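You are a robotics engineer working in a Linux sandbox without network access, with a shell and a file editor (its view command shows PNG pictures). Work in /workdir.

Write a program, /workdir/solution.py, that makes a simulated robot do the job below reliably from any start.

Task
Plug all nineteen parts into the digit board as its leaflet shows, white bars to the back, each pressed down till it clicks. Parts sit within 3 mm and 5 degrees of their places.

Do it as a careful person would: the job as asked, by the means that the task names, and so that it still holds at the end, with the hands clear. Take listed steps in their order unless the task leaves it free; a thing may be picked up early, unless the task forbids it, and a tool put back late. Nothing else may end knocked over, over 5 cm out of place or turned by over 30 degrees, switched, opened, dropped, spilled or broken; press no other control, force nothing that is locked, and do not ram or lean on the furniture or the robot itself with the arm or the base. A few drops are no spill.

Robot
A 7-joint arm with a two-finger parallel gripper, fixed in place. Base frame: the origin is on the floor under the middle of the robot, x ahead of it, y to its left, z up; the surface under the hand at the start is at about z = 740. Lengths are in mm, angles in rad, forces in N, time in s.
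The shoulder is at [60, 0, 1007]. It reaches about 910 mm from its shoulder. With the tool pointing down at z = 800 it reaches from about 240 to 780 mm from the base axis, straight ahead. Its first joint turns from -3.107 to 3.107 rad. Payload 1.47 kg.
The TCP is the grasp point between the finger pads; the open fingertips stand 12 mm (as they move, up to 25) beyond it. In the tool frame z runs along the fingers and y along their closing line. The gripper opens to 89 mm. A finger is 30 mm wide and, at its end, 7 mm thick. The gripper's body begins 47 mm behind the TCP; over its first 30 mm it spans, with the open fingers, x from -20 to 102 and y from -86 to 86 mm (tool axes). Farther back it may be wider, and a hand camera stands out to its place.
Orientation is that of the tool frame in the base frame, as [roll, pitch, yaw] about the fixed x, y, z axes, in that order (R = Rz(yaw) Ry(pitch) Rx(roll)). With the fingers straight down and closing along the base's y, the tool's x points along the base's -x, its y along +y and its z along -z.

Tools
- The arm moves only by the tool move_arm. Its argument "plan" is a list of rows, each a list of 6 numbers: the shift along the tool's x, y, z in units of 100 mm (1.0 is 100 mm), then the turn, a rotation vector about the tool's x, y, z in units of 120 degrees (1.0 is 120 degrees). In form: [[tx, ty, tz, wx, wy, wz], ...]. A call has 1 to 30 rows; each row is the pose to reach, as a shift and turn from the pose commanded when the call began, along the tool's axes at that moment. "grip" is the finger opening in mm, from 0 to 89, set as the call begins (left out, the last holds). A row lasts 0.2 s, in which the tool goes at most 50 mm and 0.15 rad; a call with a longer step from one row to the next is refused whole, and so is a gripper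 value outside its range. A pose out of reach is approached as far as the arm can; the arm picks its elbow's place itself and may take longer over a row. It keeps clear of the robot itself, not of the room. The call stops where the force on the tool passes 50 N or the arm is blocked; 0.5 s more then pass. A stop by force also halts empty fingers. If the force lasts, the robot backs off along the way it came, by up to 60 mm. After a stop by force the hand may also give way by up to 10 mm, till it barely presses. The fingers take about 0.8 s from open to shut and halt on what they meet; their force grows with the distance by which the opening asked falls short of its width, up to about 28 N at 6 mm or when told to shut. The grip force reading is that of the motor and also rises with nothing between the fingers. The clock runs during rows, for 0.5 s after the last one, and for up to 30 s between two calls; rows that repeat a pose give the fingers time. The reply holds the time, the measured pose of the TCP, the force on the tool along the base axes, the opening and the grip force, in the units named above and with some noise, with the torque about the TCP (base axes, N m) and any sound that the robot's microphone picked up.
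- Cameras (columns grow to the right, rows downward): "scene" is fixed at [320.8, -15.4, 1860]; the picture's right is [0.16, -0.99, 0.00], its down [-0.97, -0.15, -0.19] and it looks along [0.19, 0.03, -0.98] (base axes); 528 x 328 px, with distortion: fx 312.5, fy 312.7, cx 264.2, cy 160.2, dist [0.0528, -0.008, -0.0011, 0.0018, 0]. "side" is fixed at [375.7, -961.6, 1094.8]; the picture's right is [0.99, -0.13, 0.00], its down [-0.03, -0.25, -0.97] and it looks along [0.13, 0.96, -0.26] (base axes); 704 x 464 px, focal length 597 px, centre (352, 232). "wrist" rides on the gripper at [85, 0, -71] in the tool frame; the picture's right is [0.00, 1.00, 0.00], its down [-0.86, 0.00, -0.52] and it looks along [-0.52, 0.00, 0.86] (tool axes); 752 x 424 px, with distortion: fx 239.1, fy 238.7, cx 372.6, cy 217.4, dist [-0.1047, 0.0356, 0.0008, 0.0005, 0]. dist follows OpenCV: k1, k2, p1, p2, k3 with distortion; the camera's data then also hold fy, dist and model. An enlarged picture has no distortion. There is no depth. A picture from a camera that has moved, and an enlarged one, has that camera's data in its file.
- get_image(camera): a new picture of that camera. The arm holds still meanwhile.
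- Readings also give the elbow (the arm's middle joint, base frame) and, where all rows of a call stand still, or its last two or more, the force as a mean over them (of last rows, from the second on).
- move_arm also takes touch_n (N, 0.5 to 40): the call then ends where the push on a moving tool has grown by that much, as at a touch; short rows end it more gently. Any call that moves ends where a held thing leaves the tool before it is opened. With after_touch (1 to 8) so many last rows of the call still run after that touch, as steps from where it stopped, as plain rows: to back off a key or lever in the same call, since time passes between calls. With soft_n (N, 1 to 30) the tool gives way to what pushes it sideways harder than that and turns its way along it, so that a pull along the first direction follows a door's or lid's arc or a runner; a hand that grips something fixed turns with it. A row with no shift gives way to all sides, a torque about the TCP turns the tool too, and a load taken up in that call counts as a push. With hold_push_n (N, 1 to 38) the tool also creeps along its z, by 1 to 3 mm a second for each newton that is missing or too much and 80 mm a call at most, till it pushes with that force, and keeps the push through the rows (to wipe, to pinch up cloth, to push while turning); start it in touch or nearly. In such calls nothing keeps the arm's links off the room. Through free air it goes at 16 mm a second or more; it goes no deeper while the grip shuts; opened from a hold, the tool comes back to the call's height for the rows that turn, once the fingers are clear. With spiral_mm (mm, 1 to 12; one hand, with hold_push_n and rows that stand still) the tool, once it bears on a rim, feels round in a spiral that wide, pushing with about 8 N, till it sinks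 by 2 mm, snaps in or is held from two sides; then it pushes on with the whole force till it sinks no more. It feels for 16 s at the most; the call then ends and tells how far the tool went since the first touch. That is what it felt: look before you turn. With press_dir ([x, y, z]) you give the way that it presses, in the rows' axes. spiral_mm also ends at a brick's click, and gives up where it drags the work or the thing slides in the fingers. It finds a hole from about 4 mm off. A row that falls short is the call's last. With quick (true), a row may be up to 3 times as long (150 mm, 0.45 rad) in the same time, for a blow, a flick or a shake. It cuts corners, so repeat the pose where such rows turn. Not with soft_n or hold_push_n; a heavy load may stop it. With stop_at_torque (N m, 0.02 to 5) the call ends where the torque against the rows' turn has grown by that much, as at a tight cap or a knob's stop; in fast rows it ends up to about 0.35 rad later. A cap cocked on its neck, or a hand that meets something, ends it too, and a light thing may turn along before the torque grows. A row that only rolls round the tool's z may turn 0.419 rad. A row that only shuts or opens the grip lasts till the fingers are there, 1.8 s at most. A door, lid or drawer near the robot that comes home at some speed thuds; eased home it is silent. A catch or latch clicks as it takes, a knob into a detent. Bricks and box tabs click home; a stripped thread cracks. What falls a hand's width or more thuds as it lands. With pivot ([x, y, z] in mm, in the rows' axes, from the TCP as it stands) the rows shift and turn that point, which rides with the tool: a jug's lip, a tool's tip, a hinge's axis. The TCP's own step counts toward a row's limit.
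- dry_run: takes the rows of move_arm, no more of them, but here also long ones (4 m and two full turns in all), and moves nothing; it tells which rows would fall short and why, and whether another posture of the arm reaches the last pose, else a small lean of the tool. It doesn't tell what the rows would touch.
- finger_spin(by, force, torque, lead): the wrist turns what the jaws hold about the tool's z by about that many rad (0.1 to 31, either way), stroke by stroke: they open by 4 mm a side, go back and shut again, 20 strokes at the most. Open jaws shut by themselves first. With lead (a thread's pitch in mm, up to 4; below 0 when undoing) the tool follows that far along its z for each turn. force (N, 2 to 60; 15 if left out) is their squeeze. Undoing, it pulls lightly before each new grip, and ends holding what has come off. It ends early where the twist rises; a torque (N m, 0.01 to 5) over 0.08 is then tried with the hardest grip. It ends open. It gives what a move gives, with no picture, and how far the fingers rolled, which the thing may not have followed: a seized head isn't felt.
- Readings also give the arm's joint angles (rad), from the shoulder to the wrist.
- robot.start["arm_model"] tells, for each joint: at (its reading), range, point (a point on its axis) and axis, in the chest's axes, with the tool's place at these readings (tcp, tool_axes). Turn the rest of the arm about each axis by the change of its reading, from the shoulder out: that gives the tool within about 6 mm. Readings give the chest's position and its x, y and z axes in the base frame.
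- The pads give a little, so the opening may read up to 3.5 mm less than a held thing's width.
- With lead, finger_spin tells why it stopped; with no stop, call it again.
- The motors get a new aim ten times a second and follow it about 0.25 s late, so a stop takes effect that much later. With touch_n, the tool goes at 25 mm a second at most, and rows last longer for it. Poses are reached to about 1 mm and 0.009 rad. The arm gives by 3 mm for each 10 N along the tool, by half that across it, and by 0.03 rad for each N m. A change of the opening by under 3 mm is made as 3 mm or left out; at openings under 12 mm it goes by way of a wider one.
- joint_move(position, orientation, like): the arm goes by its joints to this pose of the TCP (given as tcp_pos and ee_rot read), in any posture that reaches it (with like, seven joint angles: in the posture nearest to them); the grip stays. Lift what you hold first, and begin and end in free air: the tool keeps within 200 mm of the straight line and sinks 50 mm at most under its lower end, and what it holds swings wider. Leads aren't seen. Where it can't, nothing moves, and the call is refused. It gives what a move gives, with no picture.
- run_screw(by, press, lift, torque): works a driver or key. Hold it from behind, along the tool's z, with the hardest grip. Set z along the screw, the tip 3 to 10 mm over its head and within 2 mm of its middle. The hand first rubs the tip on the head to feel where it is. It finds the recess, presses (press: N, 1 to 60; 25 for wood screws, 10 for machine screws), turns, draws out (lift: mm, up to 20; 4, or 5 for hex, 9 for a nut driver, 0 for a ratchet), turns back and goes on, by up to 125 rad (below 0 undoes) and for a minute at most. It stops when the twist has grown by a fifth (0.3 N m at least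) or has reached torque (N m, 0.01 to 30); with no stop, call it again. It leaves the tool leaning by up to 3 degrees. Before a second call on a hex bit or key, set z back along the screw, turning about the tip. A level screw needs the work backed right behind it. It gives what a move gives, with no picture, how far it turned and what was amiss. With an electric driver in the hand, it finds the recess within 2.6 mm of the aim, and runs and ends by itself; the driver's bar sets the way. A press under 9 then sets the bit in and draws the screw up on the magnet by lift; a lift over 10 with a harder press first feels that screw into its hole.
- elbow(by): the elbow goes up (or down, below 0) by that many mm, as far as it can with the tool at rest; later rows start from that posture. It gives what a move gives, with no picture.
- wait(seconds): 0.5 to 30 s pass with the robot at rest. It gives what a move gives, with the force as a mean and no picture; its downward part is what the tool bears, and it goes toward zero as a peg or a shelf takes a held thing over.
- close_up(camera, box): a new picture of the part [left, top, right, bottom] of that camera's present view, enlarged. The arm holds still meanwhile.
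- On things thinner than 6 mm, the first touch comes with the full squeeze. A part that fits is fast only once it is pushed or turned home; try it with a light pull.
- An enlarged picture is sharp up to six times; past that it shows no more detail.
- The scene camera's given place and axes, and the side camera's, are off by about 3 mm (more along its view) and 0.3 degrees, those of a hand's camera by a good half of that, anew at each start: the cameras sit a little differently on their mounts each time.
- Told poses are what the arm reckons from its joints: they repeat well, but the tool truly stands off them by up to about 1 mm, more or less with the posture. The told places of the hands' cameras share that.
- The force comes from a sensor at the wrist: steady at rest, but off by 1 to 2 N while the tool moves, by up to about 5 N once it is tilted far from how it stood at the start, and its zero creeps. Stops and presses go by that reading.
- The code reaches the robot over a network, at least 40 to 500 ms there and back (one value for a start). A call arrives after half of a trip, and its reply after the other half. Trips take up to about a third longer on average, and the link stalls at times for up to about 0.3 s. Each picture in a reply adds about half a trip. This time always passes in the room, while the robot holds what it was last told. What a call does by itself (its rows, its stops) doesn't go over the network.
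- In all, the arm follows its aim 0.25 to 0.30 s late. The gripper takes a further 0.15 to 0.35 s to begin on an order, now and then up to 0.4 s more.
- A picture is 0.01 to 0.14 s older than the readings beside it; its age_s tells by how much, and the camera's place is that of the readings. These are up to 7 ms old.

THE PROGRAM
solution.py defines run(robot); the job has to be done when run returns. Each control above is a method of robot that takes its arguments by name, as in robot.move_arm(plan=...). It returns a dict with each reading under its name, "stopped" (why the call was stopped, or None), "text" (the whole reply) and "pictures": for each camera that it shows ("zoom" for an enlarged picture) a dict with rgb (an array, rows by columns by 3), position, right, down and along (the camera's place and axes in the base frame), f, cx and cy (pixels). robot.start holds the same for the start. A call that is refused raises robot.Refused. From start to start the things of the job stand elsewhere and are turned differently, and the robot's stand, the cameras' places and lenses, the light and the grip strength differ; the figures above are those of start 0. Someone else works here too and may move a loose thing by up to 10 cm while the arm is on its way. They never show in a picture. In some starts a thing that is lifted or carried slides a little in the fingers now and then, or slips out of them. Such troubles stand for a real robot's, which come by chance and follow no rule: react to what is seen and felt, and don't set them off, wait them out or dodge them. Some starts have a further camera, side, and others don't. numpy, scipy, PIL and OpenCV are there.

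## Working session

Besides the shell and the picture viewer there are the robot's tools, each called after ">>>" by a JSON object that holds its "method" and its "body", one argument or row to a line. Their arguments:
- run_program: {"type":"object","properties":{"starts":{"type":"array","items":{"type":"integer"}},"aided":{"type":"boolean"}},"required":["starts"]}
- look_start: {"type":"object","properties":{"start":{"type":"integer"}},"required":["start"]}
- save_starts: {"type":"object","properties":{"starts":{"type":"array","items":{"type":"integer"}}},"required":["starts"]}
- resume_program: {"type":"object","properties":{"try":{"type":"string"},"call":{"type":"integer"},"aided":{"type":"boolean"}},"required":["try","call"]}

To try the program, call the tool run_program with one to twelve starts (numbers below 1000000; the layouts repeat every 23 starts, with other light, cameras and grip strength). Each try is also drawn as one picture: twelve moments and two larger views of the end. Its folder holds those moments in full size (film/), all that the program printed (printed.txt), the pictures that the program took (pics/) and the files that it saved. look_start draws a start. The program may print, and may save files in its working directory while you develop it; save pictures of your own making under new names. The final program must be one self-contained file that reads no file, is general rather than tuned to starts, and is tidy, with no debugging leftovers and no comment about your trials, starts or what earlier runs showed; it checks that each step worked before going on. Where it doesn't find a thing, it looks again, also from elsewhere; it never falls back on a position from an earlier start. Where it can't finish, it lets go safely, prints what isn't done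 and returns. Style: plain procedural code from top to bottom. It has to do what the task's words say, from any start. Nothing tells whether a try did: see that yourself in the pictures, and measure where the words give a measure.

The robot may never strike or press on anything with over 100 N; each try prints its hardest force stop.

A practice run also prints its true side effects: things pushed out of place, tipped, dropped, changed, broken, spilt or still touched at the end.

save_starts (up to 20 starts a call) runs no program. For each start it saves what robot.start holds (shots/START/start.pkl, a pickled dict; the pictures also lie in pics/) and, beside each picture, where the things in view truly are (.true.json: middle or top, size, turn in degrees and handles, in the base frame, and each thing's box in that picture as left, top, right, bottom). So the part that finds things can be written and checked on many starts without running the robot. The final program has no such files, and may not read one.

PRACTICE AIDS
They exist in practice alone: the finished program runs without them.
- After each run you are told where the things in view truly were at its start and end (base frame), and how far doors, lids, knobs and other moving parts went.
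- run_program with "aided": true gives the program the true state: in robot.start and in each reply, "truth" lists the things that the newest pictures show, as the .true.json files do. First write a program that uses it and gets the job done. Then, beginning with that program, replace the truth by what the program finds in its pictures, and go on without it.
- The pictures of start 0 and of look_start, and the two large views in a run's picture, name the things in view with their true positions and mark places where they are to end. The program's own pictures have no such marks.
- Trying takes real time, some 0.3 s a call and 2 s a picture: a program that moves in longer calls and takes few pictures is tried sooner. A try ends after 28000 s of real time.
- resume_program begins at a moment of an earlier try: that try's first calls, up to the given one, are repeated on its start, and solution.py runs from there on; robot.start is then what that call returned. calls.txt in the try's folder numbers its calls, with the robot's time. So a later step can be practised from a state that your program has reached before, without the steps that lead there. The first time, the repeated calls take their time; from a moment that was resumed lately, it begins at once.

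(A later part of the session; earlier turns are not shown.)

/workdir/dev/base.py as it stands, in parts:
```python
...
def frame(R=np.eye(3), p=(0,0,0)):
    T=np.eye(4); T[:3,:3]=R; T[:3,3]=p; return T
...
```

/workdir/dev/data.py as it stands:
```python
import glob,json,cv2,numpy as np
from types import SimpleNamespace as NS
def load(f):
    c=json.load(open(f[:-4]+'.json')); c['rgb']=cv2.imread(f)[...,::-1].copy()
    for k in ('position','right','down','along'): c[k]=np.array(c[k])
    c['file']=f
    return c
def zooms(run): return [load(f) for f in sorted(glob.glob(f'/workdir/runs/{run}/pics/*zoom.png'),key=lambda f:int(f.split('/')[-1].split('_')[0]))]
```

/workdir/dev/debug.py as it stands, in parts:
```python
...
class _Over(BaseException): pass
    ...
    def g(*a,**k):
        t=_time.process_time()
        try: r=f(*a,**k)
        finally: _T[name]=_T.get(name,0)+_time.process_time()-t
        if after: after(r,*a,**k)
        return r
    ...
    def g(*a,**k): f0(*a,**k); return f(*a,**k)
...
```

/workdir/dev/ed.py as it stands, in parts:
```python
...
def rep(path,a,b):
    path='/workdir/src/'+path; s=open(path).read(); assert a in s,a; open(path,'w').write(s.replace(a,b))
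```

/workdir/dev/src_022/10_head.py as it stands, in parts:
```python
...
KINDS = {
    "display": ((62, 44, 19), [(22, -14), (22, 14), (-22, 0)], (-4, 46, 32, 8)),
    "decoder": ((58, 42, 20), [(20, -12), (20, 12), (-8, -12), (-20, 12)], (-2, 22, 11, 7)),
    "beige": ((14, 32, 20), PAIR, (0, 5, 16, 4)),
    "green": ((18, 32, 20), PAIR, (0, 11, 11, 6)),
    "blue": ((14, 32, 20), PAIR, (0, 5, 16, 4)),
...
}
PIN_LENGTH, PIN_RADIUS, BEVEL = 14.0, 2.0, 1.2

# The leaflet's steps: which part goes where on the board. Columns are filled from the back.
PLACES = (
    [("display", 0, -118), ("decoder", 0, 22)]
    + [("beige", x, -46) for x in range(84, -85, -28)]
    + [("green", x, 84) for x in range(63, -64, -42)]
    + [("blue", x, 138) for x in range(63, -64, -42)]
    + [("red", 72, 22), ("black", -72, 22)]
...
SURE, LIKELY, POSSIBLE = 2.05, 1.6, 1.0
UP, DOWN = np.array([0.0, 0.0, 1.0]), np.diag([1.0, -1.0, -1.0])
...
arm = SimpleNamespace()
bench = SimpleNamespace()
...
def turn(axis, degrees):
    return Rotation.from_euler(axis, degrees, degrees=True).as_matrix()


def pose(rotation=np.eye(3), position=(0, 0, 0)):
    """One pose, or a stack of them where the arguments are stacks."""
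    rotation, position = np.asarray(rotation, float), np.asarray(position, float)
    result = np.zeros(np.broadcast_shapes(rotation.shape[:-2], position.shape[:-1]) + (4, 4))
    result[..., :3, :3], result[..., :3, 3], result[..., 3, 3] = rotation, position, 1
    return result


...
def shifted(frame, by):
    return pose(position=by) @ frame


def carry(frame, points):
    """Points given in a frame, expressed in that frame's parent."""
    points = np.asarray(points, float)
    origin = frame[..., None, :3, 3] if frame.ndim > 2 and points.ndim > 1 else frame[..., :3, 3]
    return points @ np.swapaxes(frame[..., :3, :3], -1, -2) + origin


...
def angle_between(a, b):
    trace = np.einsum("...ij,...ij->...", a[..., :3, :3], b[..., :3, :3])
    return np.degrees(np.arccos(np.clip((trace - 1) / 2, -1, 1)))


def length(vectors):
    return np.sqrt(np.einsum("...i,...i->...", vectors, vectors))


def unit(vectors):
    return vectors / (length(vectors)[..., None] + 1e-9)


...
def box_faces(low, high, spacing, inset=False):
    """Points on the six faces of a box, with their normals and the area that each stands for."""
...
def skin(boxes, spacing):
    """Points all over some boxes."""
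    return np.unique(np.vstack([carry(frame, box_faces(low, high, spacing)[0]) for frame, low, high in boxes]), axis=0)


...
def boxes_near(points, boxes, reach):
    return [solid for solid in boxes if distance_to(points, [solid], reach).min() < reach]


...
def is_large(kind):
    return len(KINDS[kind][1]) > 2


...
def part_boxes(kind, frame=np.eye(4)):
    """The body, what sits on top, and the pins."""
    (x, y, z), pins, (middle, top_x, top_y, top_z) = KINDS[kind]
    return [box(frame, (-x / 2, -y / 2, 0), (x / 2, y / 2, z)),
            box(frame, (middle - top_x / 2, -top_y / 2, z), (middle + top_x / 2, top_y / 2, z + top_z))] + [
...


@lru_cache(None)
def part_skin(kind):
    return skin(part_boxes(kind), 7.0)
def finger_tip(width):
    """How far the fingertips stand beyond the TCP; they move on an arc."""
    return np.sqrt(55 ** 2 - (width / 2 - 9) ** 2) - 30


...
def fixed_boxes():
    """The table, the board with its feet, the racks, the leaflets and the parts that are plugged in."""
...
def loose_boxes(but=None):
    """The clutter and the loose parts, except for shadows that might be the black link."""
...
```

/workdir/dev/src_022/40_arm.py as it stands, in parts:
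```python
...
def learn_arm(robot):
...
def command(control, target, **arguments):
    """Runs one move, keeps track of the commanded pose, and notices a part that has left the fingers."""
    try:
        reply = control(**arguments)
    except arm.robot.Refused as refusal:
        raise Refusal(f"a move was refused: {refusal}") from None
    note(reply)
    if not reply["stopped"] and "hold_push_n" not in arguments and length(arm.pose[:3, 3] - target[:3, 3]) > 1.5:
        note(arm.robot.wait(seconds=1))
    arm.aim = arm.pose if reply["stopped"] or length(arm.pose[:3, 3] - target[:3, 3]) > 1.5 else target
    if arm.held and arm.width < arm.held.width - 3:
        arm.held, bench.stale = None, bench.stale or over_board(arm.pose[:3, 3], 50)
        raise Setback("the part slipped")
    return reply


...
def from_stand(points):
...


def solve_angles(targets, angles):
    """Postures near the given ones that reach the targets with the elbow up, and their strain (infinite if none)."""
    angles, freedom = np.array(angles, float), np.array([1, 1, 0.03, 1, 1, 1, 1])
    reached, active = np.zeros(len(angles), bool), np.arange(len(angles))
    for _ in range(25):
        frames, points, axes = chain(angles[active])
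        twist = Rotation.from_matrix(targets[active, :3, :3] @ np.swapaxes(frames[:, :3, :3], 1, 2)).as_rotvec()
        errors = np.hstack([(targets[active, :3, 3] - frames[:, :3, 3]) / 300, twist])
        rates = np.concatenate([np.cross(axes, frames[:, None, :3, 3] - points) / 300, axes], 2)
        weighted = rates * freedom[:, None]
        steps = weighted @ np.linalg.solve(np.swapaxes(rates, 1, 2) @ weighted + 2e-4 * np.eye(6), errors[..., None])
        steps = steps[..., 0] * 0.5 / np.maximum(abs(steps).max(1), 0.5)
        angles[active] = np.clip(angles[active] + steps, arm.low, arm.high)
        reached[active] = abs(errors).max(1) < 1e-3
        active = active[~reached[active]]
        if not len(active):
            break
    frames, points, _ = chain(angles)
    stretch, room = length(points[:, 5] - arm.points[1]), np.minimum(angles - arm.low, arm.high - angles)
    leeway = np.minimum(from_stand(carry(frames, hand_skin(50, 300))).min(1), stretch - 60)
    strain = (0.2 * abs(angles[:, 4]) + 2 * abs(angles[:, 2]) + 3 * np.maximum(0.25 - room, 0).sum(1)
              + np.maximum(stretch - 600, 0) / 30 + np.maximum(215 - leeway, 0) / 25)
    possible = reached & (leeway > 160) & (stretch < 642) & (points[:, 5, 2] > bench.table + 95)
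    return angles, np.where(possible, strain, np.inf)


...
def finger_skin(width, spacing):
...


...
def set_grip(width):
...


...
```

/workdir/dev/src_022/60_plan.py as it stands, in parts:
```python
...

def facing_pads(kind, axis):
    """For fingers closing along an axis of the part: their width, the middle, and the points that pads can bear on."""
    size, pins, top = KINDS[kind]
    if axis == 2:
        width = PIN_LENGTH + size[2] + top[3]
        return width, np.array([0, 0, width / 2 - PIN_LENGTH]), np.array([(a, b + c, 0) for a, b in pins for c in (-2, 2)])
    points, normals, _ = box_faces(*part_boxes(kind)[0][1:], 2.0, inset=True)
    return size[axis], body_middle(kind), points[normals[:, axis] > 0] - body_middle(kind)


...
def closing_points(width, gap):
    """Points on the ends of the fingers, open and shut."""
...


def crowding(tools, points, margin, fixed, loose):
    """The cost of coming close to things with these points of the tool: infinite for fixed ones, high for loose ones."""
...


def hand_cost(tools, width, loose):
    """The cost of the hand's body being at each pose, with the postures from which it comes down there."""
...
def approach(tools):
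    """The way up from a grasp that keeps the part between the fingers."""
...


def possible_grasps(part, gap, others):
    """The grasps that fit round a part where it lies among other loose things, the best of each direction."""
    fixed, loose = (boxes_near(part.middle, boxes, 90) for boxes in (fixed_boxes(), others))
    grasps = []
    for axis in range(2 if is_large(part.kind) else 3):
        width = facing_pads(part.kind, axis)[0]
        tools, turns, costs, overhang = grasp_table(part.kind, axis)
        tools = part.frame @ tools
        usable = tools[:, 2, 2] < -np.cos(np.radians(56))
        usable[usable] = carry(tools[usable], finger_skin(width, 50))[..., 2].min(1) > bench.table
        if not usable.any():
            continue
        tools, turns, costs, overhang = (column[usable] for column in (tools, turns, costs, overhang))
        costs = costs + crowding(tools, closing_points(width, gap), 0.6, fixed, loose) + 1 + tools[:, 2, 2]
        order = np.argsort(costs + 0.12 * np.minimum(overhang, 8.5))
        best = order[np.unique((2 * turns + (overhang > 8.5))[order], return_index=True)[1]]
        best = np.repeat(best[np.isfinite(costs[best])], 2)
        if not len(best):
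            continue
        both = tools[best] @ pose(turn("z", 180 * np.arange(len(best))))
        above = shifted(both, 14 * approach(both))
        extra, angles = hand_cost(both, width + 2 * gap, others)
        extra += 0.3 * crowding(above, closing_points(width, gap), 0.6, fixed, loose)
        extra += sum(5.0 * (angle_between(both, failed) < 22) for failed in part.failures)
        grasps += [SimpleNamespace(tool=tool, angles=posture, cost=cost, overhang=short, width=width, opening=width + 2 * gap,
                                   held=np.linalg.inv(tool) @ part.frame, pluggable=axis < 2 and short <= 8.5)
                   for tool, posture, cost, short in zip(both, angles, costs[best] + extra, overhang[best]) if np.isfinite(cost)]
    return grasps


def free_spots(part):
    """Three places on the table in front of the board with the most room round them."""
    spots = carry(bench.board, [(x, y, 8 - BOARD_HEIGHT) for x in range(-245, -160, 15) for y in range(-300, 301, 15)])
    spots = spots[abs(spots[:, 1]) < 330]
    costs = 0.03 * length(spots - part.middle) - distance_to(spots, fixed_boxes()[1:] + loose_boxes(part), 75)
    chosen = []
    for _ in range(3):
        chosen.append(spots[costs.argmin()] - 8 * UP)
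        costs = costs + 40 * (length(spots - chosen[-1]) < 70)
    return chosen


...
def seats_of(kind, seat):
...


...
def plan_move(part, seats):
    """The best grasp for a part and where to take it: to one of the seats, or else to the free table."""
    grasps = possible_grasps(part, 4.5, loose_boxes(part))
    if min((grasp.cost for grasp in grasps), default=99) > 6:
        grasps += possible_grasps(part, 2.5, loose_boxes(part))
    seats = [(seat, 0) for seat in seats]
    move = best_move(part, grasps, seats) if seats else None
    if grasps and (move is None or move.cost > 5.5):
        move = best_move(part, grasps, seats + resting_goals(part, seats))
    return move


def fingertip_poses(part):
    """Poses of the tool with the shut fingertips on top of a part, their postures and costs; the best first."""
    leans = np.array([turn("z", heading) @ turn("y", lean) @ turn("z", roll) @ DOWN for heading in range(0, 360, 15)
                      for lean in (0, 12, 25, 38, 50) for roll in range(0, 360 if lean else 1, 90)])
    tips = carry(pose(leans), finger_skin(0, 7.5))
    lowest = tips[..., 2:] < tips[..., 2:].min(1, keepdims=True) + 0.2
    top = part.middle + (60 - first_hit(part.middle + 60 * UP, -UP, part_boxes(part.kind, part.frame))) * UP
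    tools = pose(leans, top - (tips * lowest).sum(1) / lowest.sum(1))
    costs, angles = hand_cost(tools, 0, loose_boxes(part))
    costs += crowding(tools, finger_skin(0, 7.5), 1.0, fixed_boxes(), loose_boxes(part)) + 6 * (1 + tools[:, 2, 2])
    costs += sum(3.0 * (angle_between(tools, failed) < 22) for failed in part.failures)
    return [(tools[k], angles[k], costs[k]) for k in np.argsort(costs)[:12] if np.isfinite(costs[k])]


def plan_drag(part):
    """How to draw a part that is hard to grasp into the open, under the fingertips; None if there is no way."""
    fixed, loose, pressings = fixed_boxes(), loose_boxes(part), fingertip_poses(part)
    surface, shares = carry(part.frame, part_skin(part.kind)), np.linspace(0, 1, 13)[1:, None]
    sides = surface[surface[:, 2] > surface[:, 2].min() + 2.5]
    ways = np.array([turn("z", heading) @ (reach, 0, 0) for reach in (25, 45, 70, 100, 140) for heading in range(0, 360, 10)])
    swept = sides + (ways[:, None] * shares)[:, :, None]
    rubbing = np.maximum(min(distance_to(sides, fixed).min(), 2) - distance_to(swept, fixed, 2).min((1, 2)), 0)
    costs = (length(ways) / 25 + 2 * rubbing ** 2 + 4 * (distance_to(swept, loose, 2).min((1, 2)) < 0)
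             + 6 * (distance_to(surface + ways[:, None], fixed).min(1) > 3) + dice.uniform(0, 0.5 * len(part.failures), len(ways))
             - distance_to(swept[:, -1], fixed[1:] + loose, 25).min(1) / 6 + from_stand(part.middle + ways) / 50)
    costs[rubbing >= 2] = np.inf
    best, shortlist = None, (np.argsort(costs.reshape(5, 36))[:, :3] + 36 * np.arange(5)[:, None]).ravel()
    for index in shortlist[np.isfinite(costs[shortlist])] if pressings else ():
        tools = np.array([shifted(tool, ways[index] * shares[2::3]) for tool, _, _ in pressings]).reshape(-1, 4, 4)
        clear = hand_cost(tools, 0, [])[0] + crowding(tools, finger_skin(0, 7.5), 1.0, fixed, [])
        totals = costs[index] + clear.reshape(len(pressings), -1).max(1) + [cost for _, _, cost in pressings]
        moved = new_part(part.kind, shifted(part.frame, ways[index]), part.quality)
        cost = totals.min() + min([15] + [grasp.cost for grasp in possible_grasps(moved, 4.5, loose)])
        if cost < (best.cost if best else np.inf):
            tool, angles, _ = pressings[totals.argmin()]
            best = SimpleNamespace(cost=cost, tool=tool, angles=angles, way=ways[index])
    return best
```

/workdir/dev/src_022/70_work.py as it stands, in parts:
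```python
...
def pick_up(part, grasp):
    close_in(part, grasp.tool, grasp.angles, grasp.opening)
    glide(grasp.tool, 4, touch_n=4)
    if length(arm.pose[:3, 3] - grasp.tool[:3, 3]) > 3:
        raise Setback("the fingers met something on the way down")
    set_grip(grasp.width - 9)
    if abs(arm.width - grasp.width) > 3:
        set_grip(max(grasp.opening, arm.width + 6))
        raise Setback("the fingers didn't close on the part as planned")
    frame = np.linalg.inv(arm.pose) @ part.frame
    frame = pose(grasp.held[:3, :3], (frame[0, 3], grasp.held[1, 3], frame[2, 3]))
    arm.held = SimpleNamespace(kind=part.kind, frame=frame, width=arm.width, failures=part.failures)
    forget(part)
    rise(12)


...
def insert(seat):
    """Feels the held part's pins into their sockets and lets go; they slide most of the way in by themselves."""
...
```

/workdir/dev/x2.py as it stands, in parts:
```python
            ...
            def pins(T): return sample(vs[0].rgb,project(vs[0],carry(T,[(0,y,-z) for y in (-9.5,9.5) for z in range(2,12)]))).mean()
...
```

```bash
cd /workdir; nproc; free -m; for r in runs/02[012]_*; do echo "$r L$(( ${r##*start} % 23 ))"; grep -E "^  g " $r/printed.txt; done; cat dev/b5.py; cat dev/v3.py; cat dev/lib.py; cat dev/log.py; cat dev/p3.py
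```

```text
2
               total        used        free      shared  buff/cache   available
Mem:            3984         257        3825          13          50        3726
Swap:              0           0           0
runs/020_start24 L1
  g beige [787. 388. 747.] [-1.   -0.07  0.06] 2.16 99
  g beige [751. -98. 747.] [-1. -0.  0.] 2.09 99
  g beige [730.  -2. 747.] [-1. -0.  0.] 2.11 99
  g green [448. 177. 749.] [-1.  0. -0.] 2.23 5.8
runs/020_start25 L2
  g beige [ 802. -371.  747.] [-1.  0. -0.] 2.15 99
  g beige [736. -64. 747.] [ 1. -0.  0.] 2.05 4.3
  g beige [ 718. -260.  747.] [-1. -0.  0.] 2.05 99
  g blue [722.  77. 747.] [-1. -0. -0.] 2.2 99
runs/020_start26 L3
  g beige [ 763. -424.  746.] [-1.  0.  0.] 2.25 99
runs/020_start27 L4
  g green [731. 216. 749.] [-1.  0.  0.] 2.17 6.1
runs/020_start31 L8
  g beige [ 830. -245.  747.] [-1.  0.  0.] 2.17 99
  g green [ 829. -307.  749.] [-1. -0.  0.] 2.08 99
  g blue [628. 191. 748.] [-0.98 -0.13  0.13] 1.97 99
  g blue [448.  -2. 747.] [-1.  0. -0.] 2.19 5.8
  g blue [458.  96. 747.] [-1.  0. -0.] 2.24 99
runs/020_start32 L9
  g beige [ 819. -179.  747.] [ 1.  0. -0.] 2.07 99
  g red [446. -85. 746.] [-1.  0.  0.] 2.13 5.8
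runs/021_start33 L10
  g beige [ 799. -343.  748.] [-1. -0. -0.] 2.15 99
  g blue [832. 207. 747.] [-0.99  0.03  0.1 ] 2.24 99
runs/021_start34 L11
  g beige [ 692. -344.  748.] [-1. -0. -0.] 2.16 6.3
  g green [750. 336. 750.] [ 1. -0.  0.] 2.19 99
  g green [572. 203. 750.] [-1.  0.  0.] 2.25 5.8
  g green [ 749. -221.  750.] [-1. -0. -0.] 2.14 6.2
  g blue [607. 383. 748.] [-1. -0.  0.] 2.22 5.8
  g blue [460. 151. 752.] [-0.94 -0.35  0.02] 2.2 5.8
runs/021_start35 L12
runs/021_start36 L13
  g beige [ 818. -283.  746.] [-1.  0.  0.] 2.11 99
  g beige [ 746. -209.  746.] [1. 0. 0.] 2.05 99
  g beige [ 723. -117.  750.] [ 0.93 -0.04 -0.37] 2.11 99
  g blue [795. 264. 749.] [-0.99  0.13  0.01] 2.03 99
runs/021_start37 L14
  g decoder [850. 194. 765.] [-0. -0.  1.] 2.25 99
  g beige [724.   8. 748.] [-1. -0.  0.] 2.15 5.5
  g green [772. 167. 750.] [-1.  0. -0.] 2.16 6.3
  g green [451. -64. 750.] [-1. -0. -0.] 2.17 5.8
runs/021_start38 L15
  g beige [ 821. -302.  746.] [-1.  0.  0.] 2.19 99
  g green [771. 207. 748.] [-1.  0.  0.] 2.19 6.9
  g blue [631. 301. 746.] [-1.  0. -0.] 2.19 5.8
  g black [ 451. -182.  748.] [ 0.95  0.3  -0.01] 2.01 5.9
runs/022_start39 L16
  g beige [ 452. -251.  747.] [-1.  0.  0.] 2.16 6.5
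  g beige [ 755. -504.  747.] [-1.  0.  0.] 2.24 99
  g green [456. -75. 749.] [-1. -0. -0.] 2.15 99
runs/022_start40 L17
  g blue [577. 349. 748.] [-1.  0.  0.] 2.16 21.1
runs/022_start41 L18
  g green [658. 469. 749.] [-1.  0. -0.] 2.12 7.0
  g blue [762. 353. 747.] [-1.  0.  0.] 2.23 99
  g red [748. 101. 746.] [-1.  0. -0.] 2.21 50.9
  g black [738. -43. 746.] [-0.99 -0.12  0.01] 1.94 4.1
runs/022_start42 L19
  g green [ 554. -170.  761.] [-0.62 -0.5   0.6 ] 2.1 4.1
  g blue [503. 369. 748.] [-1. -0.  0.] 2.2 5.8
  g blue [657. 202. 748.] [-1. -0.  0.] 2.24 6.0
  g blue [443. 222. 748.] [-1. -0. -0.] 2.2 5.8
runs/022_start43 L20
  g green [787. 311. 748.] [-1. -0. -0.] 2.18 99
runs/022_start44 L21
# black link over all surveys; other parts cached
from lib import *
from multiprocessing import Pool
RUNS=sorted(glob.glob('/workdir/runs/019_*')+glob.glob('/workdir/runs/02[012]_*'),key=lambda r:int(r.split('start')[1])%23)
def prep(run):
    f=f'/tmp/sv_{run}.pkl'; d=restore(run,1); V=d['V']
    if os.path.exists(f):
        s=pickle.load(open(f,'rb')); vars(bench).update(s['bench']); arm.camera_error=s['error']
        for v in V: v.frame=corrected(v.told)
        return V
    first=d['views'][0]['index']; Z=sorted(glob.glob(f'/workdir/runs/{run}/pics/*zoom.png'),key=lambda f:int(f.split('/')[-1].split('_')[0]))
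    calibrate([make_view(load(z)) for z in Z[first-6:first]]+V,bench.board); read_survey(V)
    pickle.dump(dict(bench=dict(vars(bench)),error=arm.camera_error),open(f,'wb')); return V
def job(r):
    run=r.split('/')[-1]; V=prep(run); t=time.time()
    others=[p for p in bench.parts if p.kind!='black']
    low,high=bench.board[:2,3]-(400,520),bench.board[:2,3]+(340,520)
    found=find_parts(V,low,high,['black'],[],others)
    n=sum(p.quality>LIKELY for p in others)
    return f"{run} {int(run.split('start')[1])%23} n{n}/{len(others)} min{min(p.quality for p in others):.2f} {time.time()-t:.0f}s "+' '.join(f'{p.quality:.2f}'+(f'{p.middle.round()}{p.frame[2,:3]}' if p.quality>1.45 else '') for p in found)
if __name__=='__main__':
    R=[r for r in RUNS if len(sys.argv)<2 or str(int(r.split('start')[1])%23) in sys.argv[1:]]
    with Pool(2) as p:
        for l in p.imap(job,R): print(l,flush=True)
from lib import *
run=sys.argv[1]; d=restore(run,int(sys.argv[2])); V=d['V']
bench.leaflets=find_leaflets(V); bench.racks=[]; bench.racks=find_racks(V)
pt=np.array(eval(sys.argv[3]),float); rows=[]
for v in showing(V,pt)[:6]:
    c=project(v,pt); h=int(60*v.focal/length(v.frame[:3,3]-pt))
    a=cv2.getRectSubPix(bgr(v),(2*h,2*h),tuple(map(float,c))); b=cv2.getRectSubPix((colour_map(v,'black')*255).astype(np.uint8),(2*h,2*h),tuple(map(float,c)))
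    rows.append(np.vstack([cv2.resize(a,(250,250)),cv2.cvtColor(cv2.resize(b,(250,250)),cv2.COLOR_GRAY2BGR)]))
    print(v.frame[:3,3].round())
cv2.imwrite('/tmp/o.png',np.hstack(rows))
for i in range(3):
    near=facing(V,pt,fixed_boxes()); p=fit_part('black',pt,near,[]); print(p.middle,p.quality,p.frame[2,:3],agreement('black',p.frame,near),edge_support('black',p.frame,near),marks_seen('black',p.frame,near))
import glob,os,sys,time
sys.path.insert(0,'/workdir/dev')
for _f in sorted(glob.glob('/workdir/src/*.py')): exec(compile(open(_f).read(),_f,'exec'))
from data import load, zooms
from mont import mont
from truth import truth
np.set_printoptions(suppress=True,precision=2,linewidth=160); arm.camera_offset=np.zeros(3); arm.pose=np.eye(4)
def draw(view,kind,frame,im=None,col=(0,255,0)):
    if im is None: im=(255*(view.rgb[...,::-1]/255)**.7).astype(np.uint8).copy()
    pts,ac,outer=outline(kind,frame,view)
    for p,o in zip(project(view,carry(frame,pts)),outer): cv2.circle(im,tuple((p*16).round().astype(int)),14,col if o else (255,0,255),-1,cv2.LINE_AA,4)
    for x,y in KINDS[kind][1]:
        a,b=project(view,carry(frame,[[x,y,0],[x,y,-PIN_LENGTH]])); cv2.line(im,tuple((a*16).astype(int)),tuple((b*16).astype(int)),(0,0,255),1,cv2.LINE_AA,4)
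    _,lo,hi=part_boxes(kind)[1]; q=project(view,carry(frame,[[lo[0],lo[1],hi[2]],[lo[0],hi[1],hi[2]],[hi[0],hi[1],hi[2]],[hi[0],lo[1],hi[2]]]))
    cv2.polylines(im,[(q*16).astype(np.int32)],True,(255,255,0),1,cv2.LINE_AA,4)
    return im
def crop(im,view,kind,frame,mm=45):
    c=project(view,carry(frame,[0,0,5.])); s=view.focal/np.linalg.norm(frame[:3,3]-view.frame[:3,3]); h=int(mm*s)
    return cv2.getRectSubPix(im,(2*h,2*h),(float(c[0]),float(c[1])))

def drawbox(im,proj,b,col):
    f,lo,hi=b; C=np.array(list(product(*zip(lo,hi)))); q=proj(carry(f,C))
    for i in range(8):
        for k in (1,2,4):
            if not i&k: cv2.line(im,tuple(np.clip(q[i],-9e3,9e3).astype(int)),tuple(np.clip(q[i|k],-9e3,9e3).astype(int)),col,1,cv2.LINE_AA)
def plan_picture(V,sc=1.0):
    c=bench.board[:3,3]; X,Y=np.meshgrid(np.arange(c[0]+360,c[0]-400,-1/sc),np.arange(c[1]+560,c[1]-560,-1/sc),indexing='ij'); P=np.stack([X,Y,0*X+747],-1)
    im=np.zeros(X.shape+(3,),np.float32); best=np.full(X.shape,1e9)
    for v in V:
        px=project(v,P); d=length(P-v.frame[:3,3])+1e6*~in_picture(v,px); m=(d<best)&(d<1e6); im[m]=sample(v.rgb,px)[m]; best[m]=d[m]
    im=(255*(im[...,::-1]/255)**.7).astype(np.uint8).copy()
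    pr=lambda p:np.stack([(c[1]+560-p[...,1])*sc,(c[0]+360-p[...,0])*sc],-1)
    for b in fixed_boxes()[1:]: drawbox(im,pr,b,(255,0,0))
    for b in bench.clutter: drawbox(im,pr,b,(0,0,255))
    for p in bench.parts:
        for b in part_boxes(p.kind,p.frame): drawbox(im,pr,b,(0,255,0))
        cv2.putText(im,f'{p.kind[:3]} {p.quality:.2f}',tuple((pr(p.middle)+(-20,-18)).astype(int)),0,.4,(0,255,255))
    return im
def set_board(V,y):
    arm.camera_error=np.eye(4); bench.board=calibrate(V,pose(position=[589,y,764])); bench.table=bench.board[2,3]-24; bench.white=paper_white(V)
    bench.racks,bench.leaflets,bench.plugged,bench.parts,bench.clutter=[],[],[],[],[]

import pickle
def restore(run,n):
    f=glob.glob(f'/workdir/runs/{run}/d{n:03d}_*.pkl')[0]; d=pickle.load(open(f,'rb'))
    vars(bench).update(d['bench']); arm.camera_error=d['error']; arm.camera_offset=d.get('offset',np.zeros(3)); arm.pose=d['pose']; arm.held=d['held']
    Z=sorted(glob.glob(f'/workdir/runs/{run}/pics/*zoom.png'),key=lambda f:int(f.split('/')[-1].split('_')[0]))
    d['V']=[]
    for v in d.get('views',[]):
        w=make_view(load(Z[v['index']]),v['hand']); w.file=Z[v['index']]; d['V'].append(w)
    return d
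def bgr(view): return (255*(view.rgb[...,::-1]/255)**.7).astype(np.uint8).copy()
def label(im,t,y=14): cv2.putText(im,t,(3,y),0,.5,(0,255,255),1); return im
import sys,re
for run in sys.argv[1:]:
    print('#####',run); last=None; rep=0
    for l in open(f'/workdir/runs/{run}/printed.txt'):
        l=l.rstrip()
        if any(k in l for k in ('SHORT','REFUSED','wall start')) and not ('SHORT' in l and 0): continue
        l=re.sub(r'\s+',' ',l).replace('[ ','[').replace(' ]',']').replace('Trying again with the','TRY').strip()
        if l.startswith('touch 2.5'): h=float(re.findall(r'-?[\d.]+',l)[3])-4; continue
        if l.startswith('press'): l=f"press h{h:.1f} "+' '.join(l.split()[1:3]+l.split()[-1:])
        if l.startswith('close'): l=re.sub(r'\[[^\]]*\]$','',l); l=re.sub(r'(\d)\.\d*(?=[ \]].* q\d.\d\d up)',r'\1',l) if 0 else l; l=re.sub(r' \[[^\]]*\] q\S+ ->','',l)
        if l.startswith('held'):
            m=re.findall(r'\[([^\]]*)\]',l); a=[float(x) for x in m[0].split()]; r=[float(x) for x in m[1].split()]; q=[float(x) for x in m[2].split()]
            l=f"{l.split()[1]} held {a[0]:.1f} {a[1]:.1f} {a[2]:.1f} r{r[1]:.1f} q{q[0]:.2f}/{max(q[1:]):.2f}"
        if l.startswith('stands True'): continue
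        if l.startswith('touch'): l='touch'+l.split()[1]+' '+re.findall(r'-?[\d.]+',l)[3]
        if l.startswith('survey'): l=l[:150]
        print(('\n' if l.startswith(('==','TRY','close','survey','END','board','While','Not')) else ' | ')+l,end='')
    print()
from lib import *
for run,n in (('018_start0',95),('018_start0',200),('018_start5',52),('018_start5',202),('018_start6',90)):
    s=int(run.split('start')[1])%23
    learn_arm(SimpleNamespace(start=pickle.load(open(f'/workdir/shots/{s}/start.pkl','rb'))))
    d=restore(run,n); part=d['part']; t=time.time(); p=plan_drag(part)
    print(run,n,p and (round(p.cost,1),p.way,p.tool[:3,2],p.tool[:3,0],p.tool[:3,3],p.angles),time.time()-t)
```

```bash
cd /workdir; cat dev/ed.py; cp -r src dev/src_023; cat > /tmp/e.py <<'EOF'
import sys; sys.path.insert(0,'/workdir/dev')
from ed import *
F='/workdir/src/60_plan.py'
s=open(F).read()
a=s.index('def facing_pads'); b=s.index('@lru_cache(None)\ndef closing_points')
s=s[:a]+'''@lru_cache(64)
def grasp_table(kind, closing):
    """A part's width along a closing direction, and poses of the tool in its frame with turn numbers, costs and overhangs.

    The pads lie flat on the body's sides, or else pinch its corners and pins. The overhang is how far above
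    its seat the part is when the fingers just clear the board.
    """
    flat = closing in SIDES
    points = box_faces(*part_boxes(kind)[0][1:], 2.0, inset=True)[0] if flat else skin(part_boxes(kind), 2.0)
    depths = points @ closing
    sides = points[depths > depths.max() - 0.7], points[depths < depths.min() + 0.7]
    width, middle = round(np.ptp(depths)), (sides[0].mean(0) + sides[1].mean(0)) / 2
    offsets = np.array([(side, 0, depth) for side in np.arange(-12, 12.1, 1.5) for depth in range(-10, 11)])
    offsets *= 2.5 if is_large(kind) and flat else 1
    offsets = offsets[offsets[:, 2] < 14]
    first, rows = unit(np.cross(closing, np.eye(3)[np.argmin(np.abs(closing))])), []
    for number, along in enumerate(Rotation.from_rotvec(np.outer(np.radians(range(0, 360, 5)), closing)).apply(first)):
        rotation = np.column_stack([np.cross(closing, along), closing, along])
        bearings = [(side - middle) @ rotation - offsets[:, None] for side in sides[:2 - flat]]
        margins = [np.minimum(15 - abs(local[..., 0]), 15.5 - abs(local[..., 2] + 15.5)) for local in bearings]
        if flat:
            covered = margins[0] > 1
            area, need = 4.0 * covered.sum(1), 110 if is_large(kind) else 48
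            lever = length(covered @ ((sides[0] - middle) @ rotation)[:, ::2] / np.maximum(covered.sum(1), 1)[:, None])
            costs, usable = 2.3 * need / np.maximum(area, 1) + 0.03 * lever + 0.4 * closing[0], area >= need
        else:
            least = np.min([margin.max(1) for margin in margins], 0)
            costs = 6.5 + 5 / np.maximum(least, 1) - sum((margin > 1).mean(1) for margin in margins)
            usable = least > 2
        tools = pose(rotation, middle + (offsets - finger_tip(width) * UP) @ rotation.T)
        overhang = np.maximum(1.5 - carry(tools, finger_skin(width, 50))[..., 2].min(1), 0) if flat else 99 + 0 * costs
        rows.append([column[usable] for column in (tools, np.full(len(costs), number), costs, overhang)])
    return [width] + [np.concatenate(column) for column in zip(*rows)]


'''+s[b:]
a=s.index('def possible_grasps'); b=s.index('def free_spots')
s=s[:a]+'''def possible_grasps(part, gap, others, closings=SIDES):
    """The grasps that fit round a part where it lies among other loose things, the best of each direction."""
    fixed, loose = (boxes_near(part.middle, boxes, 90) for boxes in (fixed_boxes(), others))
    grasps = []
    for closing in closings:
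        width, tools, turns, costs, overhang = grasp_table(part.kind, closing)
        tools = part.frame @ tools
        usable = tools[:, 2, 2] < -np.cos(np.radians(61))
        usable[usable] = carry(tools[usable], finger_skin(width, 50))[..., 2].min(1) > bench.table
        if not usable.any():
            continue
        tools, turns, costs, overhang = (column[usable] for column in (tools, turns, costs, overhang))
        costs = costs + crowding(tools, closing_points(width, gap), 0.6, fixed, loose) + 1 + tools[:, 2, 2]
        order = np.argsort(costs + 0.12 * np.minimum(overhang, 8.5))
        best = order[np.unique((2 * turns + (overhang > 8.5))[order], return_index=True)[1]]
        best = np.repeat(best[np.isfinite(costs[best])], 2)
        if not len(best):
            continue
        both = tools[best] @ pose(turn("z", 180 * np.arange(len(best))))
        above = shifted(both, 14 * approach(both))
        extra, angles = hand_cost(both, width + 2 * gap, others)
        extra += 0.3 * crowding(above, closing_points(width, gap), 0.6, fixed, loose)
        extra += sum(5.0 * (angle_between(both, failed) < 22) for failed in part.failures)
        least = width if closing in SIDES else min(KINDS[part.kind][0])
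        grasps += [SimpleNamespace(tool=tool, angles=posture, cost=cost, width=width, least=least, opening=width + 2 * gap,
                                   held=np.linalg.inv(tool) @ part.frame, pluggable=short <= 8.5, overhang=short)
                   for tool, posture, cost, short in zip(both, angles, costs[best] + extra, overhang[best]) if np.isfinite(cost)]
    return grasps


def pinches(part):
    """The best grasps by the corners or pins, in any level direction; they only serve to take a part to a better place."""
    ways = turn("z", np.arange(0, 180, 7.5)) @ bench.board[:3, 0] @ part.frame[:3, :3]
    grasps = possible_grasps(part, 4.0, loose_boxes(part), [(0, 0, 1)] + [tuple(way) for way in ways])
    return sorted(grasps, key=lambda grasp: grasp.cost)[:50]


'''+s[b:]
s=s.replace('''    if min((grasp.cost for grasp in grasps), default=99) > 6:
        grasps += possible_grasps(part, 2.5, loose_boxes(part))
''','''    if min((grasp.cost for grasp in grasps), default=99) > 6:
        grasps += possible_grasps(part, 2.5, loose_boxes(part)) + pinches(part)
''')
s=s.replace('''        cost = totals.min() + min([15] + [grasp.cost for grasp in possible_grasps(moved, 4.5, loose)])
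''','''        progress = from_stand(part.middle) - from_stand(moved.middle)
        grasps = possible_grasps(moved, 4.5, loose, SIDES + ((0, 0, 1),))
        cost = totals.min() + min([20 - min(progress, 70) / 10] + [grasp.cost for grasp in grasps])
''')
s=s.replace("for lean in (0, 12, 25, 38, 50) for roll","for lean in (0, 12, 25, 38, 50, 60) for roll")
open(F,'w').write(s)
rep('/workdir/src/10_head.py','PIN_LENGTH, PIN_RADIUS, BEVEL = 14.0, 2.0, 1.2\n','PIN_LENGTH, PIN_RADIUS, BEVEL = 14.0, 2.0, 1.2\nSIDES = ((1, 0, 0), (0, 1, 0))\n')
rep('/workdir/src/40_arm.py','stretch < 642','stretch < 646')
rep('/workdir/src/40_arm.py','arm.width < arm.held.width - 3','arm.width < arm.held.least - 5')
W='/workdir/src/70_work.py'
rep(W,'''    set_grip(grasp.width - 9)
    if abs(arm.width - grasp.width) > 3:
''','''    set_grip(grasp.least - 9)
    if not grasp.least - 3 <= arm.width <= grasp.width + 3:
''')
rep(W,'width=arm.width, failures=part.failures)','width=arm.width, least=grasp.least, failures=part.failures)')
EOF
python3 /tmp/e.py
cat > dev/p6.py <<'EOF'
# plan for all hard parts in all layouts
from lib import *
from multiprocessing import Pool
RUNS=sorted(glob.glob('/workdir/runs/019_*')+glob.glob('/workdir/runs/02[012]_*'),key=lambda r:int(r.split('start')[1])%23)
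def setup(run):
    s=int(run.split('start')[1])%23
    learn_arm(SimpleNamespace(start=pickle.load(open(f'/workdir/shots/{s}/start.pkl','rb'))))
    d=pickle.load(open(f'/tmp/sv_{run}.pkl','rb')); vars(bench).update(d['bench']); return s
def lean(t): return round(np.degrees(np.arccos(min(1,-t[2,2]))))
def job(r):
    run=r.split('/')[-1]; s=setup(run); out=[f'L{s} {run}']
    for p in bench.parts:
        if p.quality<LIKELY: continue
        c=min([g.cost for g in possible_grasps(p,4.5,loose_boxes(p))],default=99)
        if c<=6: continue
        t=time.time(); x,y=[(x,y) for k,x,y in PLACES if k==p.kind][0]
        m=plan_move(p,seats_of(p.kind,bench.board@pose(position=(x,y,0)))); t1=time.time()-t
        l=f'  {p.kind} {p.middle.round()} r{from_stand(p.middle):.0f} {p.frame[2,:3]} c{c:.1f} '
        l+= 'NONE' if m is None else f'{"plug" if m.plugs else "stage"} {m.cost:.1f}({m.grasp.cost:.1f}) w{m.grasp.width} lean{lean(m.grasp.tool)} cl{m.grasp.held[1,:3]}'
        l+=f' {t1:.0f}s'
        if m is None or m.grasp.cost>8:
            t=time.time(); d=plan_drag(p); l+=' DRAG '+('NONE' if d is None else f'{d.cost:.1f} {d.way.round()[:2]} lean{lean(d.tool)}')+f' {time.time()-t:.0f}s'
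        out.append(l)
    return '\n'.join(out)
if __name__=='__main__':
    R=[r for r in RUNS if len(sys.argv)<2 or str(int(r.split('start')[1])%23) in sys.argv[1:]]
    with Pool(2) as p:
        for l in p.imap(job,R): print(l,flush=True)
EOF
ls /tmp/sv_* | wc -l; ls shots; cd dev; OMP_NUM_THREADS=1 timeout 570 python3 p6.py
```

```text
def sub(path,a,b,new):
    path='/workdir/src/'+path; s=open(path).read(); i=s.index(a); j=s.index(b,i+1) if b else len(s); open(path,'w').write(s[:i]+new+s[j:])
def rep(path,a,b):
    path='/workdir/src/'+path; s=open(path).read(); assert a in s,a; open(path,'w').write(s.replace(a,b))
23
0
1
10
11
12
13
14
15
16
17
18
19
2
20
21
22
3
4
5
6
7
8
9Traceback (most recent call last):
  File "/tmp/e.py", line 93, in <module>
    rep('/workdir/src/10_head.py','PIN_LENGTH, PIN_RADIUS, BEVEL = 14.0, 2.0, 1.2\n','PIN_LENGTH, PIN_RADIUS, BEVEL = 14.0, 2.0, 1.2\nSIDES = ((1, 0, 0), (0, 1, 0))\n')
    ~~~^^^^^^^^^^^^^^^^^^^^^^^^^^^^^^^^^^^^^^^^^^^^^^^^^^^^^^^^^^^^^^^^^^^^^^^^^^^^^^^^^^^^^^^^^^^^^^^^^^^^^^^^^^^^^^^^^^^^^^^^^^^^^^^^^^^^^^^^^^^^^^^^^^^^^^^^^^^^^^^^^
  File "/workdir/dev/ed.py", line 4, in rep
    path='/workdir/src/'+path; s=open(path).read(); assert a in s,a; open(path,'w').write(s.replace(a,b))
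                                 ~~~~^^^^^^
FileNotFoundError: [Errno 2] No such file or directory: '/workdir/src//workdir/src/10_head.py'
Traceback (most recent call last):
  File "/workdir/dev/p6.py", line 2, in <module>
    from lib import *
  File "/workdir/dev/lib.py", line 3, in <module>
    for _f in sorted(glob.glob('/workdir/src/*.py')): exec(compile(open(_f).read(),_f,'exec'))
                                                      ~~~~^^^^^^^^^^^^^^^^^^^^^^^^^^^^^^^^^^^^
  File "/workdir/src/60_plan.py", line 73, in <module>
    def possible_grasps(part, gap, others, closings=SIDES):
                                                    ^^^^^
NameError: name 'SIDES' is not defined
```

```bash
cd /workdir; cat > /tmp/e2.py <<'EOF'
import sys; sys.path.insert(0,'/workdir/dev')
from ed import *
rep('10_head.py','PIN_LENGTH, PIN_RADIUS, BEVEL = 14.0, 2.0, 1.2\n','PIN_LENGTH, PIN_RADIUS, BEVEL = 14.0, 2.0, 1.2\nSIDES = ((1, 0, 0), (0, 1, 0))\n')
rep('40_arm.py','stretch < 642','stretch < 646')
rep('40_arm.py','arm.width < arm.held.width - 3','arm.width < arm.held.least - 5')
W='70_work.py'
rep(W,'''    set_grip(grasp.width - 9)
    if abs(arm.width - grasp.width) > 3:
''','''    set_grip(grasp.least - 9)
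    if not grasp.least - 3 <= arm.width <= grasp.width + 3:
''')
rep(W,'width=arm.width, failures=part.failures)','width=arm.width, least=grasp.least, failures=part.failures)')
EOF
python3 /tmp/e2.py;  cd dev; OMP_NUM_THREADS=1 timeout 570 python3 p6.py
```

```text
L0 019_start0
  green [720. 125. 749.] r672 [1. 0. 0.] c99.0 stage 9.8(5.5) w43 lean10 cl[-0.    0.35  0.93] 15s
  blue [717. 185. 747.] r682 [-1.  0.  0.] c99.0 stage 12.8(7.6) w38 lean0 cl[0.   0.94 0.35] 11s
L1 020_start24
  beige [787. 388. 747.] r824 [-1.   -0.06  0.07] c99.0 stage 12.6(7.2) w37 lean45 cl[ 0.04 -0.97 -0.26] 17s
  beige [751. -98. 747.] r698 [-1. -0.  0.] c99.0 stage 10.7(5.6) w42 lean10 cl[0.   0.35 0.94] 13s
  beige [730.  -2. 747.] r670 [1. 0. 0.] c99.0 stage 10.9(5.8) w44 lean10 cl[ 0.    0.64 -0.77] 13s
  green [448. 177. 749.] r427 [-1.  0.  0.] c99.0 stage 9.6(5.2) w43 lean0 cl[ 0.    0.43 -0.9 ] 16s
L2 020_start25
  beige [ 802. -371.  747.] r829 [-1.  0. -0.] c99.0 stage 13.7(7.8) w44 lean45 cl[0.  0.6 0.8] 15s
  beige [736. -64. 747.] r679 [-1.  0.  0.] c99.0 plug 5.1(3.9) w32 lean30 cl[-0. -1. -0.] 6s
  beige [ 718. -260.  747.] r708 [-1. -0.  0.] c99.0 stage 13.5(7.9) w44 lean0 cl[ 0.   -0.67  0.74] 13s
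  blue [722.  77. 747.] r666 [-1. -0. -0.] c99.0 stage 11.1(5.6) w44 lean0 cl[-0.    0.62  0.78] 15s
L3 020_start26
  beige [ 763. -424.  747.] r821 [-1.  0.  0.] c99.0 stage 12.1(6.6) w44 lean40 cl[ 0.   -0.59  0.81] 18s
L4 020_start27
  green [731. 216. 749.] r705 [-1.  0.  0.] c99.0 stage 10.0(5.4) w43 lean15 cl[ 0.   -0.35  0.94] 16s
L5 019_start5
  beige [ 696. -321.  746.] r713 [ 1. -0. -0.] c99.0 stage 14.2(9.0) w38 lean5 cl[-0.  0. -1.] 12s DRAG 18.4 [45.  0.] lean25 5s
  green [ 818. -395.  748.] r855 [-1. -0.  0.] c99.0 NONE 9s DRAG 25.9 [-13. -22.] lean50 16s
L6 019_start6
  beige [ 816. -208.  753.] r784 [-0.95 -0.31  0.02] c20.5 stage 12.8(6.0) w45 lean38 cl[ 0.22 -0.62  0.75] 18s
  green [798. 392. 744.] r836 [-1. -0. -0.] c99.0 stage 13.8(9.1) w44 lean40 cl[-0.    0.63  0.78] 17s DRAG 19.3 [-29.  34.] lean50 10s
  blue [735. 151. 744.] r691 [-1. -0. -0.] c99.0 stage 7.2(1.9) w32 lean5 cl[ 0. -1. -0.] 14s
  black [ 442. -172.  746.] r419 [ 0.99 -0.06  0.13] c99.0 stage 14.1(7.2) w37 lean2 cl[ 0.12 -0.02 -0.99] 12s
L7 019_start7
  beige [ 817. -384.  747.] r849 [-1.  0.  0.] c99.0 stage 13.9(8.7) w38 lean35 cl[ 0. -0. -1.] 19s DRAG 24.4 [-44.   8.] lean38 15s
  beige [ 745. -310.  748.] r751 [ 0.99  0.12 -0.02] c99.0 stage 11.1(5.5) w44 lean30 cl[-0.09  0.63 -0.77] 12s
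  blue [634.  91. 757.] r581 [0.62 0.78 0.04] c99.0 stage 11.5(6.2) w40 lean46 cl[-0.05  0.09 -0.99] 12s
L8 020_start31
  beige [ 830. -244.  747.] r808 [-1.  0.  0.] c99.0 stage 13.5(8.2) w38 lean45 cl[ 0.   -0.94  0.35] 16s DRAG 15.3 [-25.   0.] lean38 11s
  green [ 829. -306.  749.] r828 [-1. -0.  0.] c99.0 stage 10.8(6.4) w44 lean40 cl[ 0.   -0.64 -0.77] 22s
  blue [628. 192. 747.] r600 [ 1.  0. -0.] c99.0 stage 10.5(5.4) w39 lean0 cl[-0.    0.07 -1.  ] 12s
  blue [449.  -2. 747.] r389 [-1.  0. -0.] c99.0 stage 10.5(5.3) w40 lean0 cl[ 0.   -0.11 -0.99] 14s
  blue [457.  96. 747.] r409 [-1.  0. -0.] c99.0 stage 11.2(6.1) w39 lean0 cl[-0.    0.03  1.  ] 14s
L9 020_start32
  beige [ 819. -179.  747.] r780 [ 1.  0. -0.] c99.0 stage 12.0(6.7) w44 lean45 cl[-0.   -0.61 -0.79] 16s
  red [446. -85. 746.] r395 [ 1. -0. -0.] c99.0 plug 7.8(3.9) w30 lean55 cl[ 0. -1. -0.] 14s
L10 021_start33
  beige [ 799. -343.  748.] r815 [-1. -0. -0.] c99.0 stage 33.9(28.5) w44 lean45 cl[ 0.   -0.59 -0.81] 14s DRAG 21.5 [-23.  -9.] lean38 12s
  blue [832. 207. 748.] r799 [-0.99  0.03  0.11] c99.0 stage 13.1(7.7) w43 lean39 cl[ 0.1  -0.32  0.94] 14s
L11 021_start34
  green [750. 336. 750.] r767 [-1.  0.  0.] c99.0 stage 10.1(5.8) w43 lean25 cl[-0.   -0.36 -0.93] 17s
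  green [572. 203. 750.] r551 [-1.  0.  0.] c99.0 stage 9.5(5.2) w42 lean0 cl[-0.   -0.11 -0.99] 14s
  green [ 749. -220.  750.] r723 [-1. -0. -0.] c99.0 stage 9.9(5.6) w43 lean20 cl[-0.    0.31  0.95] 15s
  blue [606. 383. 748.] r667 [-1. -0.  0.] c99.0 stage 7.5(2.3) w32 lean0 cl[-0. -1.  0.] 14s
  blue [460. 151. 753.] r427 [-0.94 -0.34  0.02] c99.0 stage 10.7(5.5) w38 lean15 cl[-0.  0. -1.] 13s
L12 021_start35
L13 021_start36
  beige [ 817. -283.  746.] r808 [-1.  0.  0.] c99.0 stage 12.6(7.1) w42 lean40 cl[0.   0.33 0.94] 15s
  beige [ 746. -208.  746.] r717 [-1. -0. -0.] c99.0 stage 10.9(5.8) w42 lean15 cl[ 0.   -0.3  -0.95] 13s
  beige [ 723. -117.  750.] r673 [ 0.95 -0.03 -0.3 ] c99.0 stage 11.8(5.6) w44 lean13 cl[-0.28 -0.5  -0.82] 13s
  blue [794. 265. 746.] r781 [-1. -0. -0.] c99.0 stage 13.9(8.5) w35 lean55 cl[-0.    0.99 -0.15] 14s DRAG 21.0 [-19.  16.] lean25 9s
L14 021_start37
  decoder [850. 193. 765.] r813 [0. 0. 1.] c99.0 stage 12.1(6.4) w70 lean50 cl[-0.9  -0.43  0.  ] 9s
  green [773. 167. 750.] r732 [-1.  0. -0.] c99.0 stage 9.9(5.5) w43 lean15 cl[-0.    0.34  0.94] 18s
  green [451. -64. 750.] r396 [-1. -0.  0.] c99.0 stage 9.4(5.2) w42 lean0 cl[ 0.   -0.12 -0.99] 15s
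L15 021_start38
  beige [ 821. -302.  746.] r819 [-1.  0.  0.] c99.0 stage 15.1(9.5) w41 lean40 cl[0.   0.22 0.98] 14s DRAG 20.7 [-54. -45.] lean38 13s
  green [771. 207. 748.] r741 [-1.  0.  0.] c99.0 stage 10.1(5.8) w41 lean20 cl[-0.  -0.1 -1. ] 15s
  blue [630. 300. 746.] r645 [-1. -0. -0.] c99.0 stage 10.5(5.3) w42 lean0 cl[-0.   -0.31  0.95] 13s
  black [ 452. -181.  748.] r432 [-0.95 -0.32 -0.01] c99.0 stage 10.8(2.1) w30 lean18 cl[-0.  1. -0.] 12s
L16 022_start39
  beige [ 452. -251.  747.] r466 [-1.  0. -0.] c99.0 stage 10.7(5.5) w43 lean0 cl[-0.   -0.51  0.86] 12s
  beige [ 755. -504.  747.] r858 [-1.  0.  0.] c99.0 stage 13.1(7.7) w44 lean40 cl[-0.   -0.62  0.79] 17s
  green [456. -75. 749.] r403 [-1. -0. -0.] c99.0 stage 9.5(5.2) w43 lean0 cl[ 0.    0.42 -0.91] 16s
L17 022_start40
  blue [577. 349. 748.] r624 [-1.  0.  0.] c99.0 stage 10.5(5.3) w41 lean0 cl[-0.   -0.17 -0.99] 14s
L18 022_start41
  green [657. 469. 749.] r759 [-1. -0. -0.] c99.0 stage 10.3(5.8) w44 lean25 cl[-0.    0.55  0.83] 18s
  blue [762. 353. 747.] r786 [-1.  0.  0.] c99.0 stage 12.1(6.8) w42 lean30 cl[-0.   -0.36 -0.93] 15s
  red [748. 102. 746.] r696 [-1. -0. -0.] c99.0 stage 14.9(9.4) w44 lean10 cl[-0.   -0.72  0.69] 13s DRAG 12.7 [-9. 23.] lean12 7s
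L19 022_start42
  blue [503. 370. 747.] r577 [-1.  0.  0.] c99.0 stage 10.5(5.3) w38 lean0 cl[-0.  0.  1.] 13s
  blue [656. 202. 747.] r630 [-1.  0.  0.] c99.0 stage 10.5(5.3) w40 lean0 cl[-0.   -0.15 -0.99] 13s
  blue [443. 222. 747.] r442 [-1. -0.  0.] c99.0 stage 10.5(5.3) w42 lean0 cl[ 0.   -0.34 -0.94] 13s
L20 022_start43
  green [788. 311. 748.] r791 [-1. -0. -0.] c99.0 stage 10.5(5.9) w43 lean35 cl[ 0.    0.36 -0.93] 17s
L21 022_start44
```

```bash
cd /workdir; grep -n "SIDES" src/*.py | head -20; cd dev; OMP_NUM_THREADS=1 timeout 300 python3 p6.py 22 5
```

```text
src/10_head.py:33:SIDES = ((1, 0, 0), (0, 1, 0))
src/60_plan.py:12:    flat = closing in SIDES
src/60_plan.py:73:def possible_grasps(part, gap, others, closings=SIDES):
src/60_plan.py:96:        least = width if closing in SIDES else min(KINDS[part.kind][0])
src/60_plan.py:233:        grasps = possible_grasps(moved, 4.5, loose, SIDES + ((0, 0, 1),))
L5 019_start5
  beige [ 696. -321.  746.] r713 [ 1. -0. -0.] c99.0 stage 14.3(9.0) w38 lean5 cl[-0.  0. -1.] 9s DRAG 18.4 [45.  0.] lean25 4s
  green [ 818. -395.  748.] r855 [-1. -0.  0.] c99.0 NONE 6s DRAG 25.9 [-13. -22.] lean50 12s
L22 019_start22
  display [ 863. -352.  765.] r877 [-0.  0.  1.] c99.0 NONE 8s DRAG NONE 1s
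  beige [ 774. -383.  749.] r810 [-0.99 -0.05  0.09] c99.0 stage 13.3(7.5) w42 lean55 cl[-0.08 -0.29 -0.95] 12s
  beige [731. -69. 748.] r674 [-1.  0. -0.] c99.0 stage 10.6(5.4) w42 lean5 cl[-0.    0.33  0.95] 11s
  beige [ 726. -263.  748.] r716 [-1.  0.  0.] c99.0 stage 13.7(8.4) w44 lean0 cl[-0.   -0.69 -0.72] 9s DRAG 15.7 [25.  0.] lean12 5s
```

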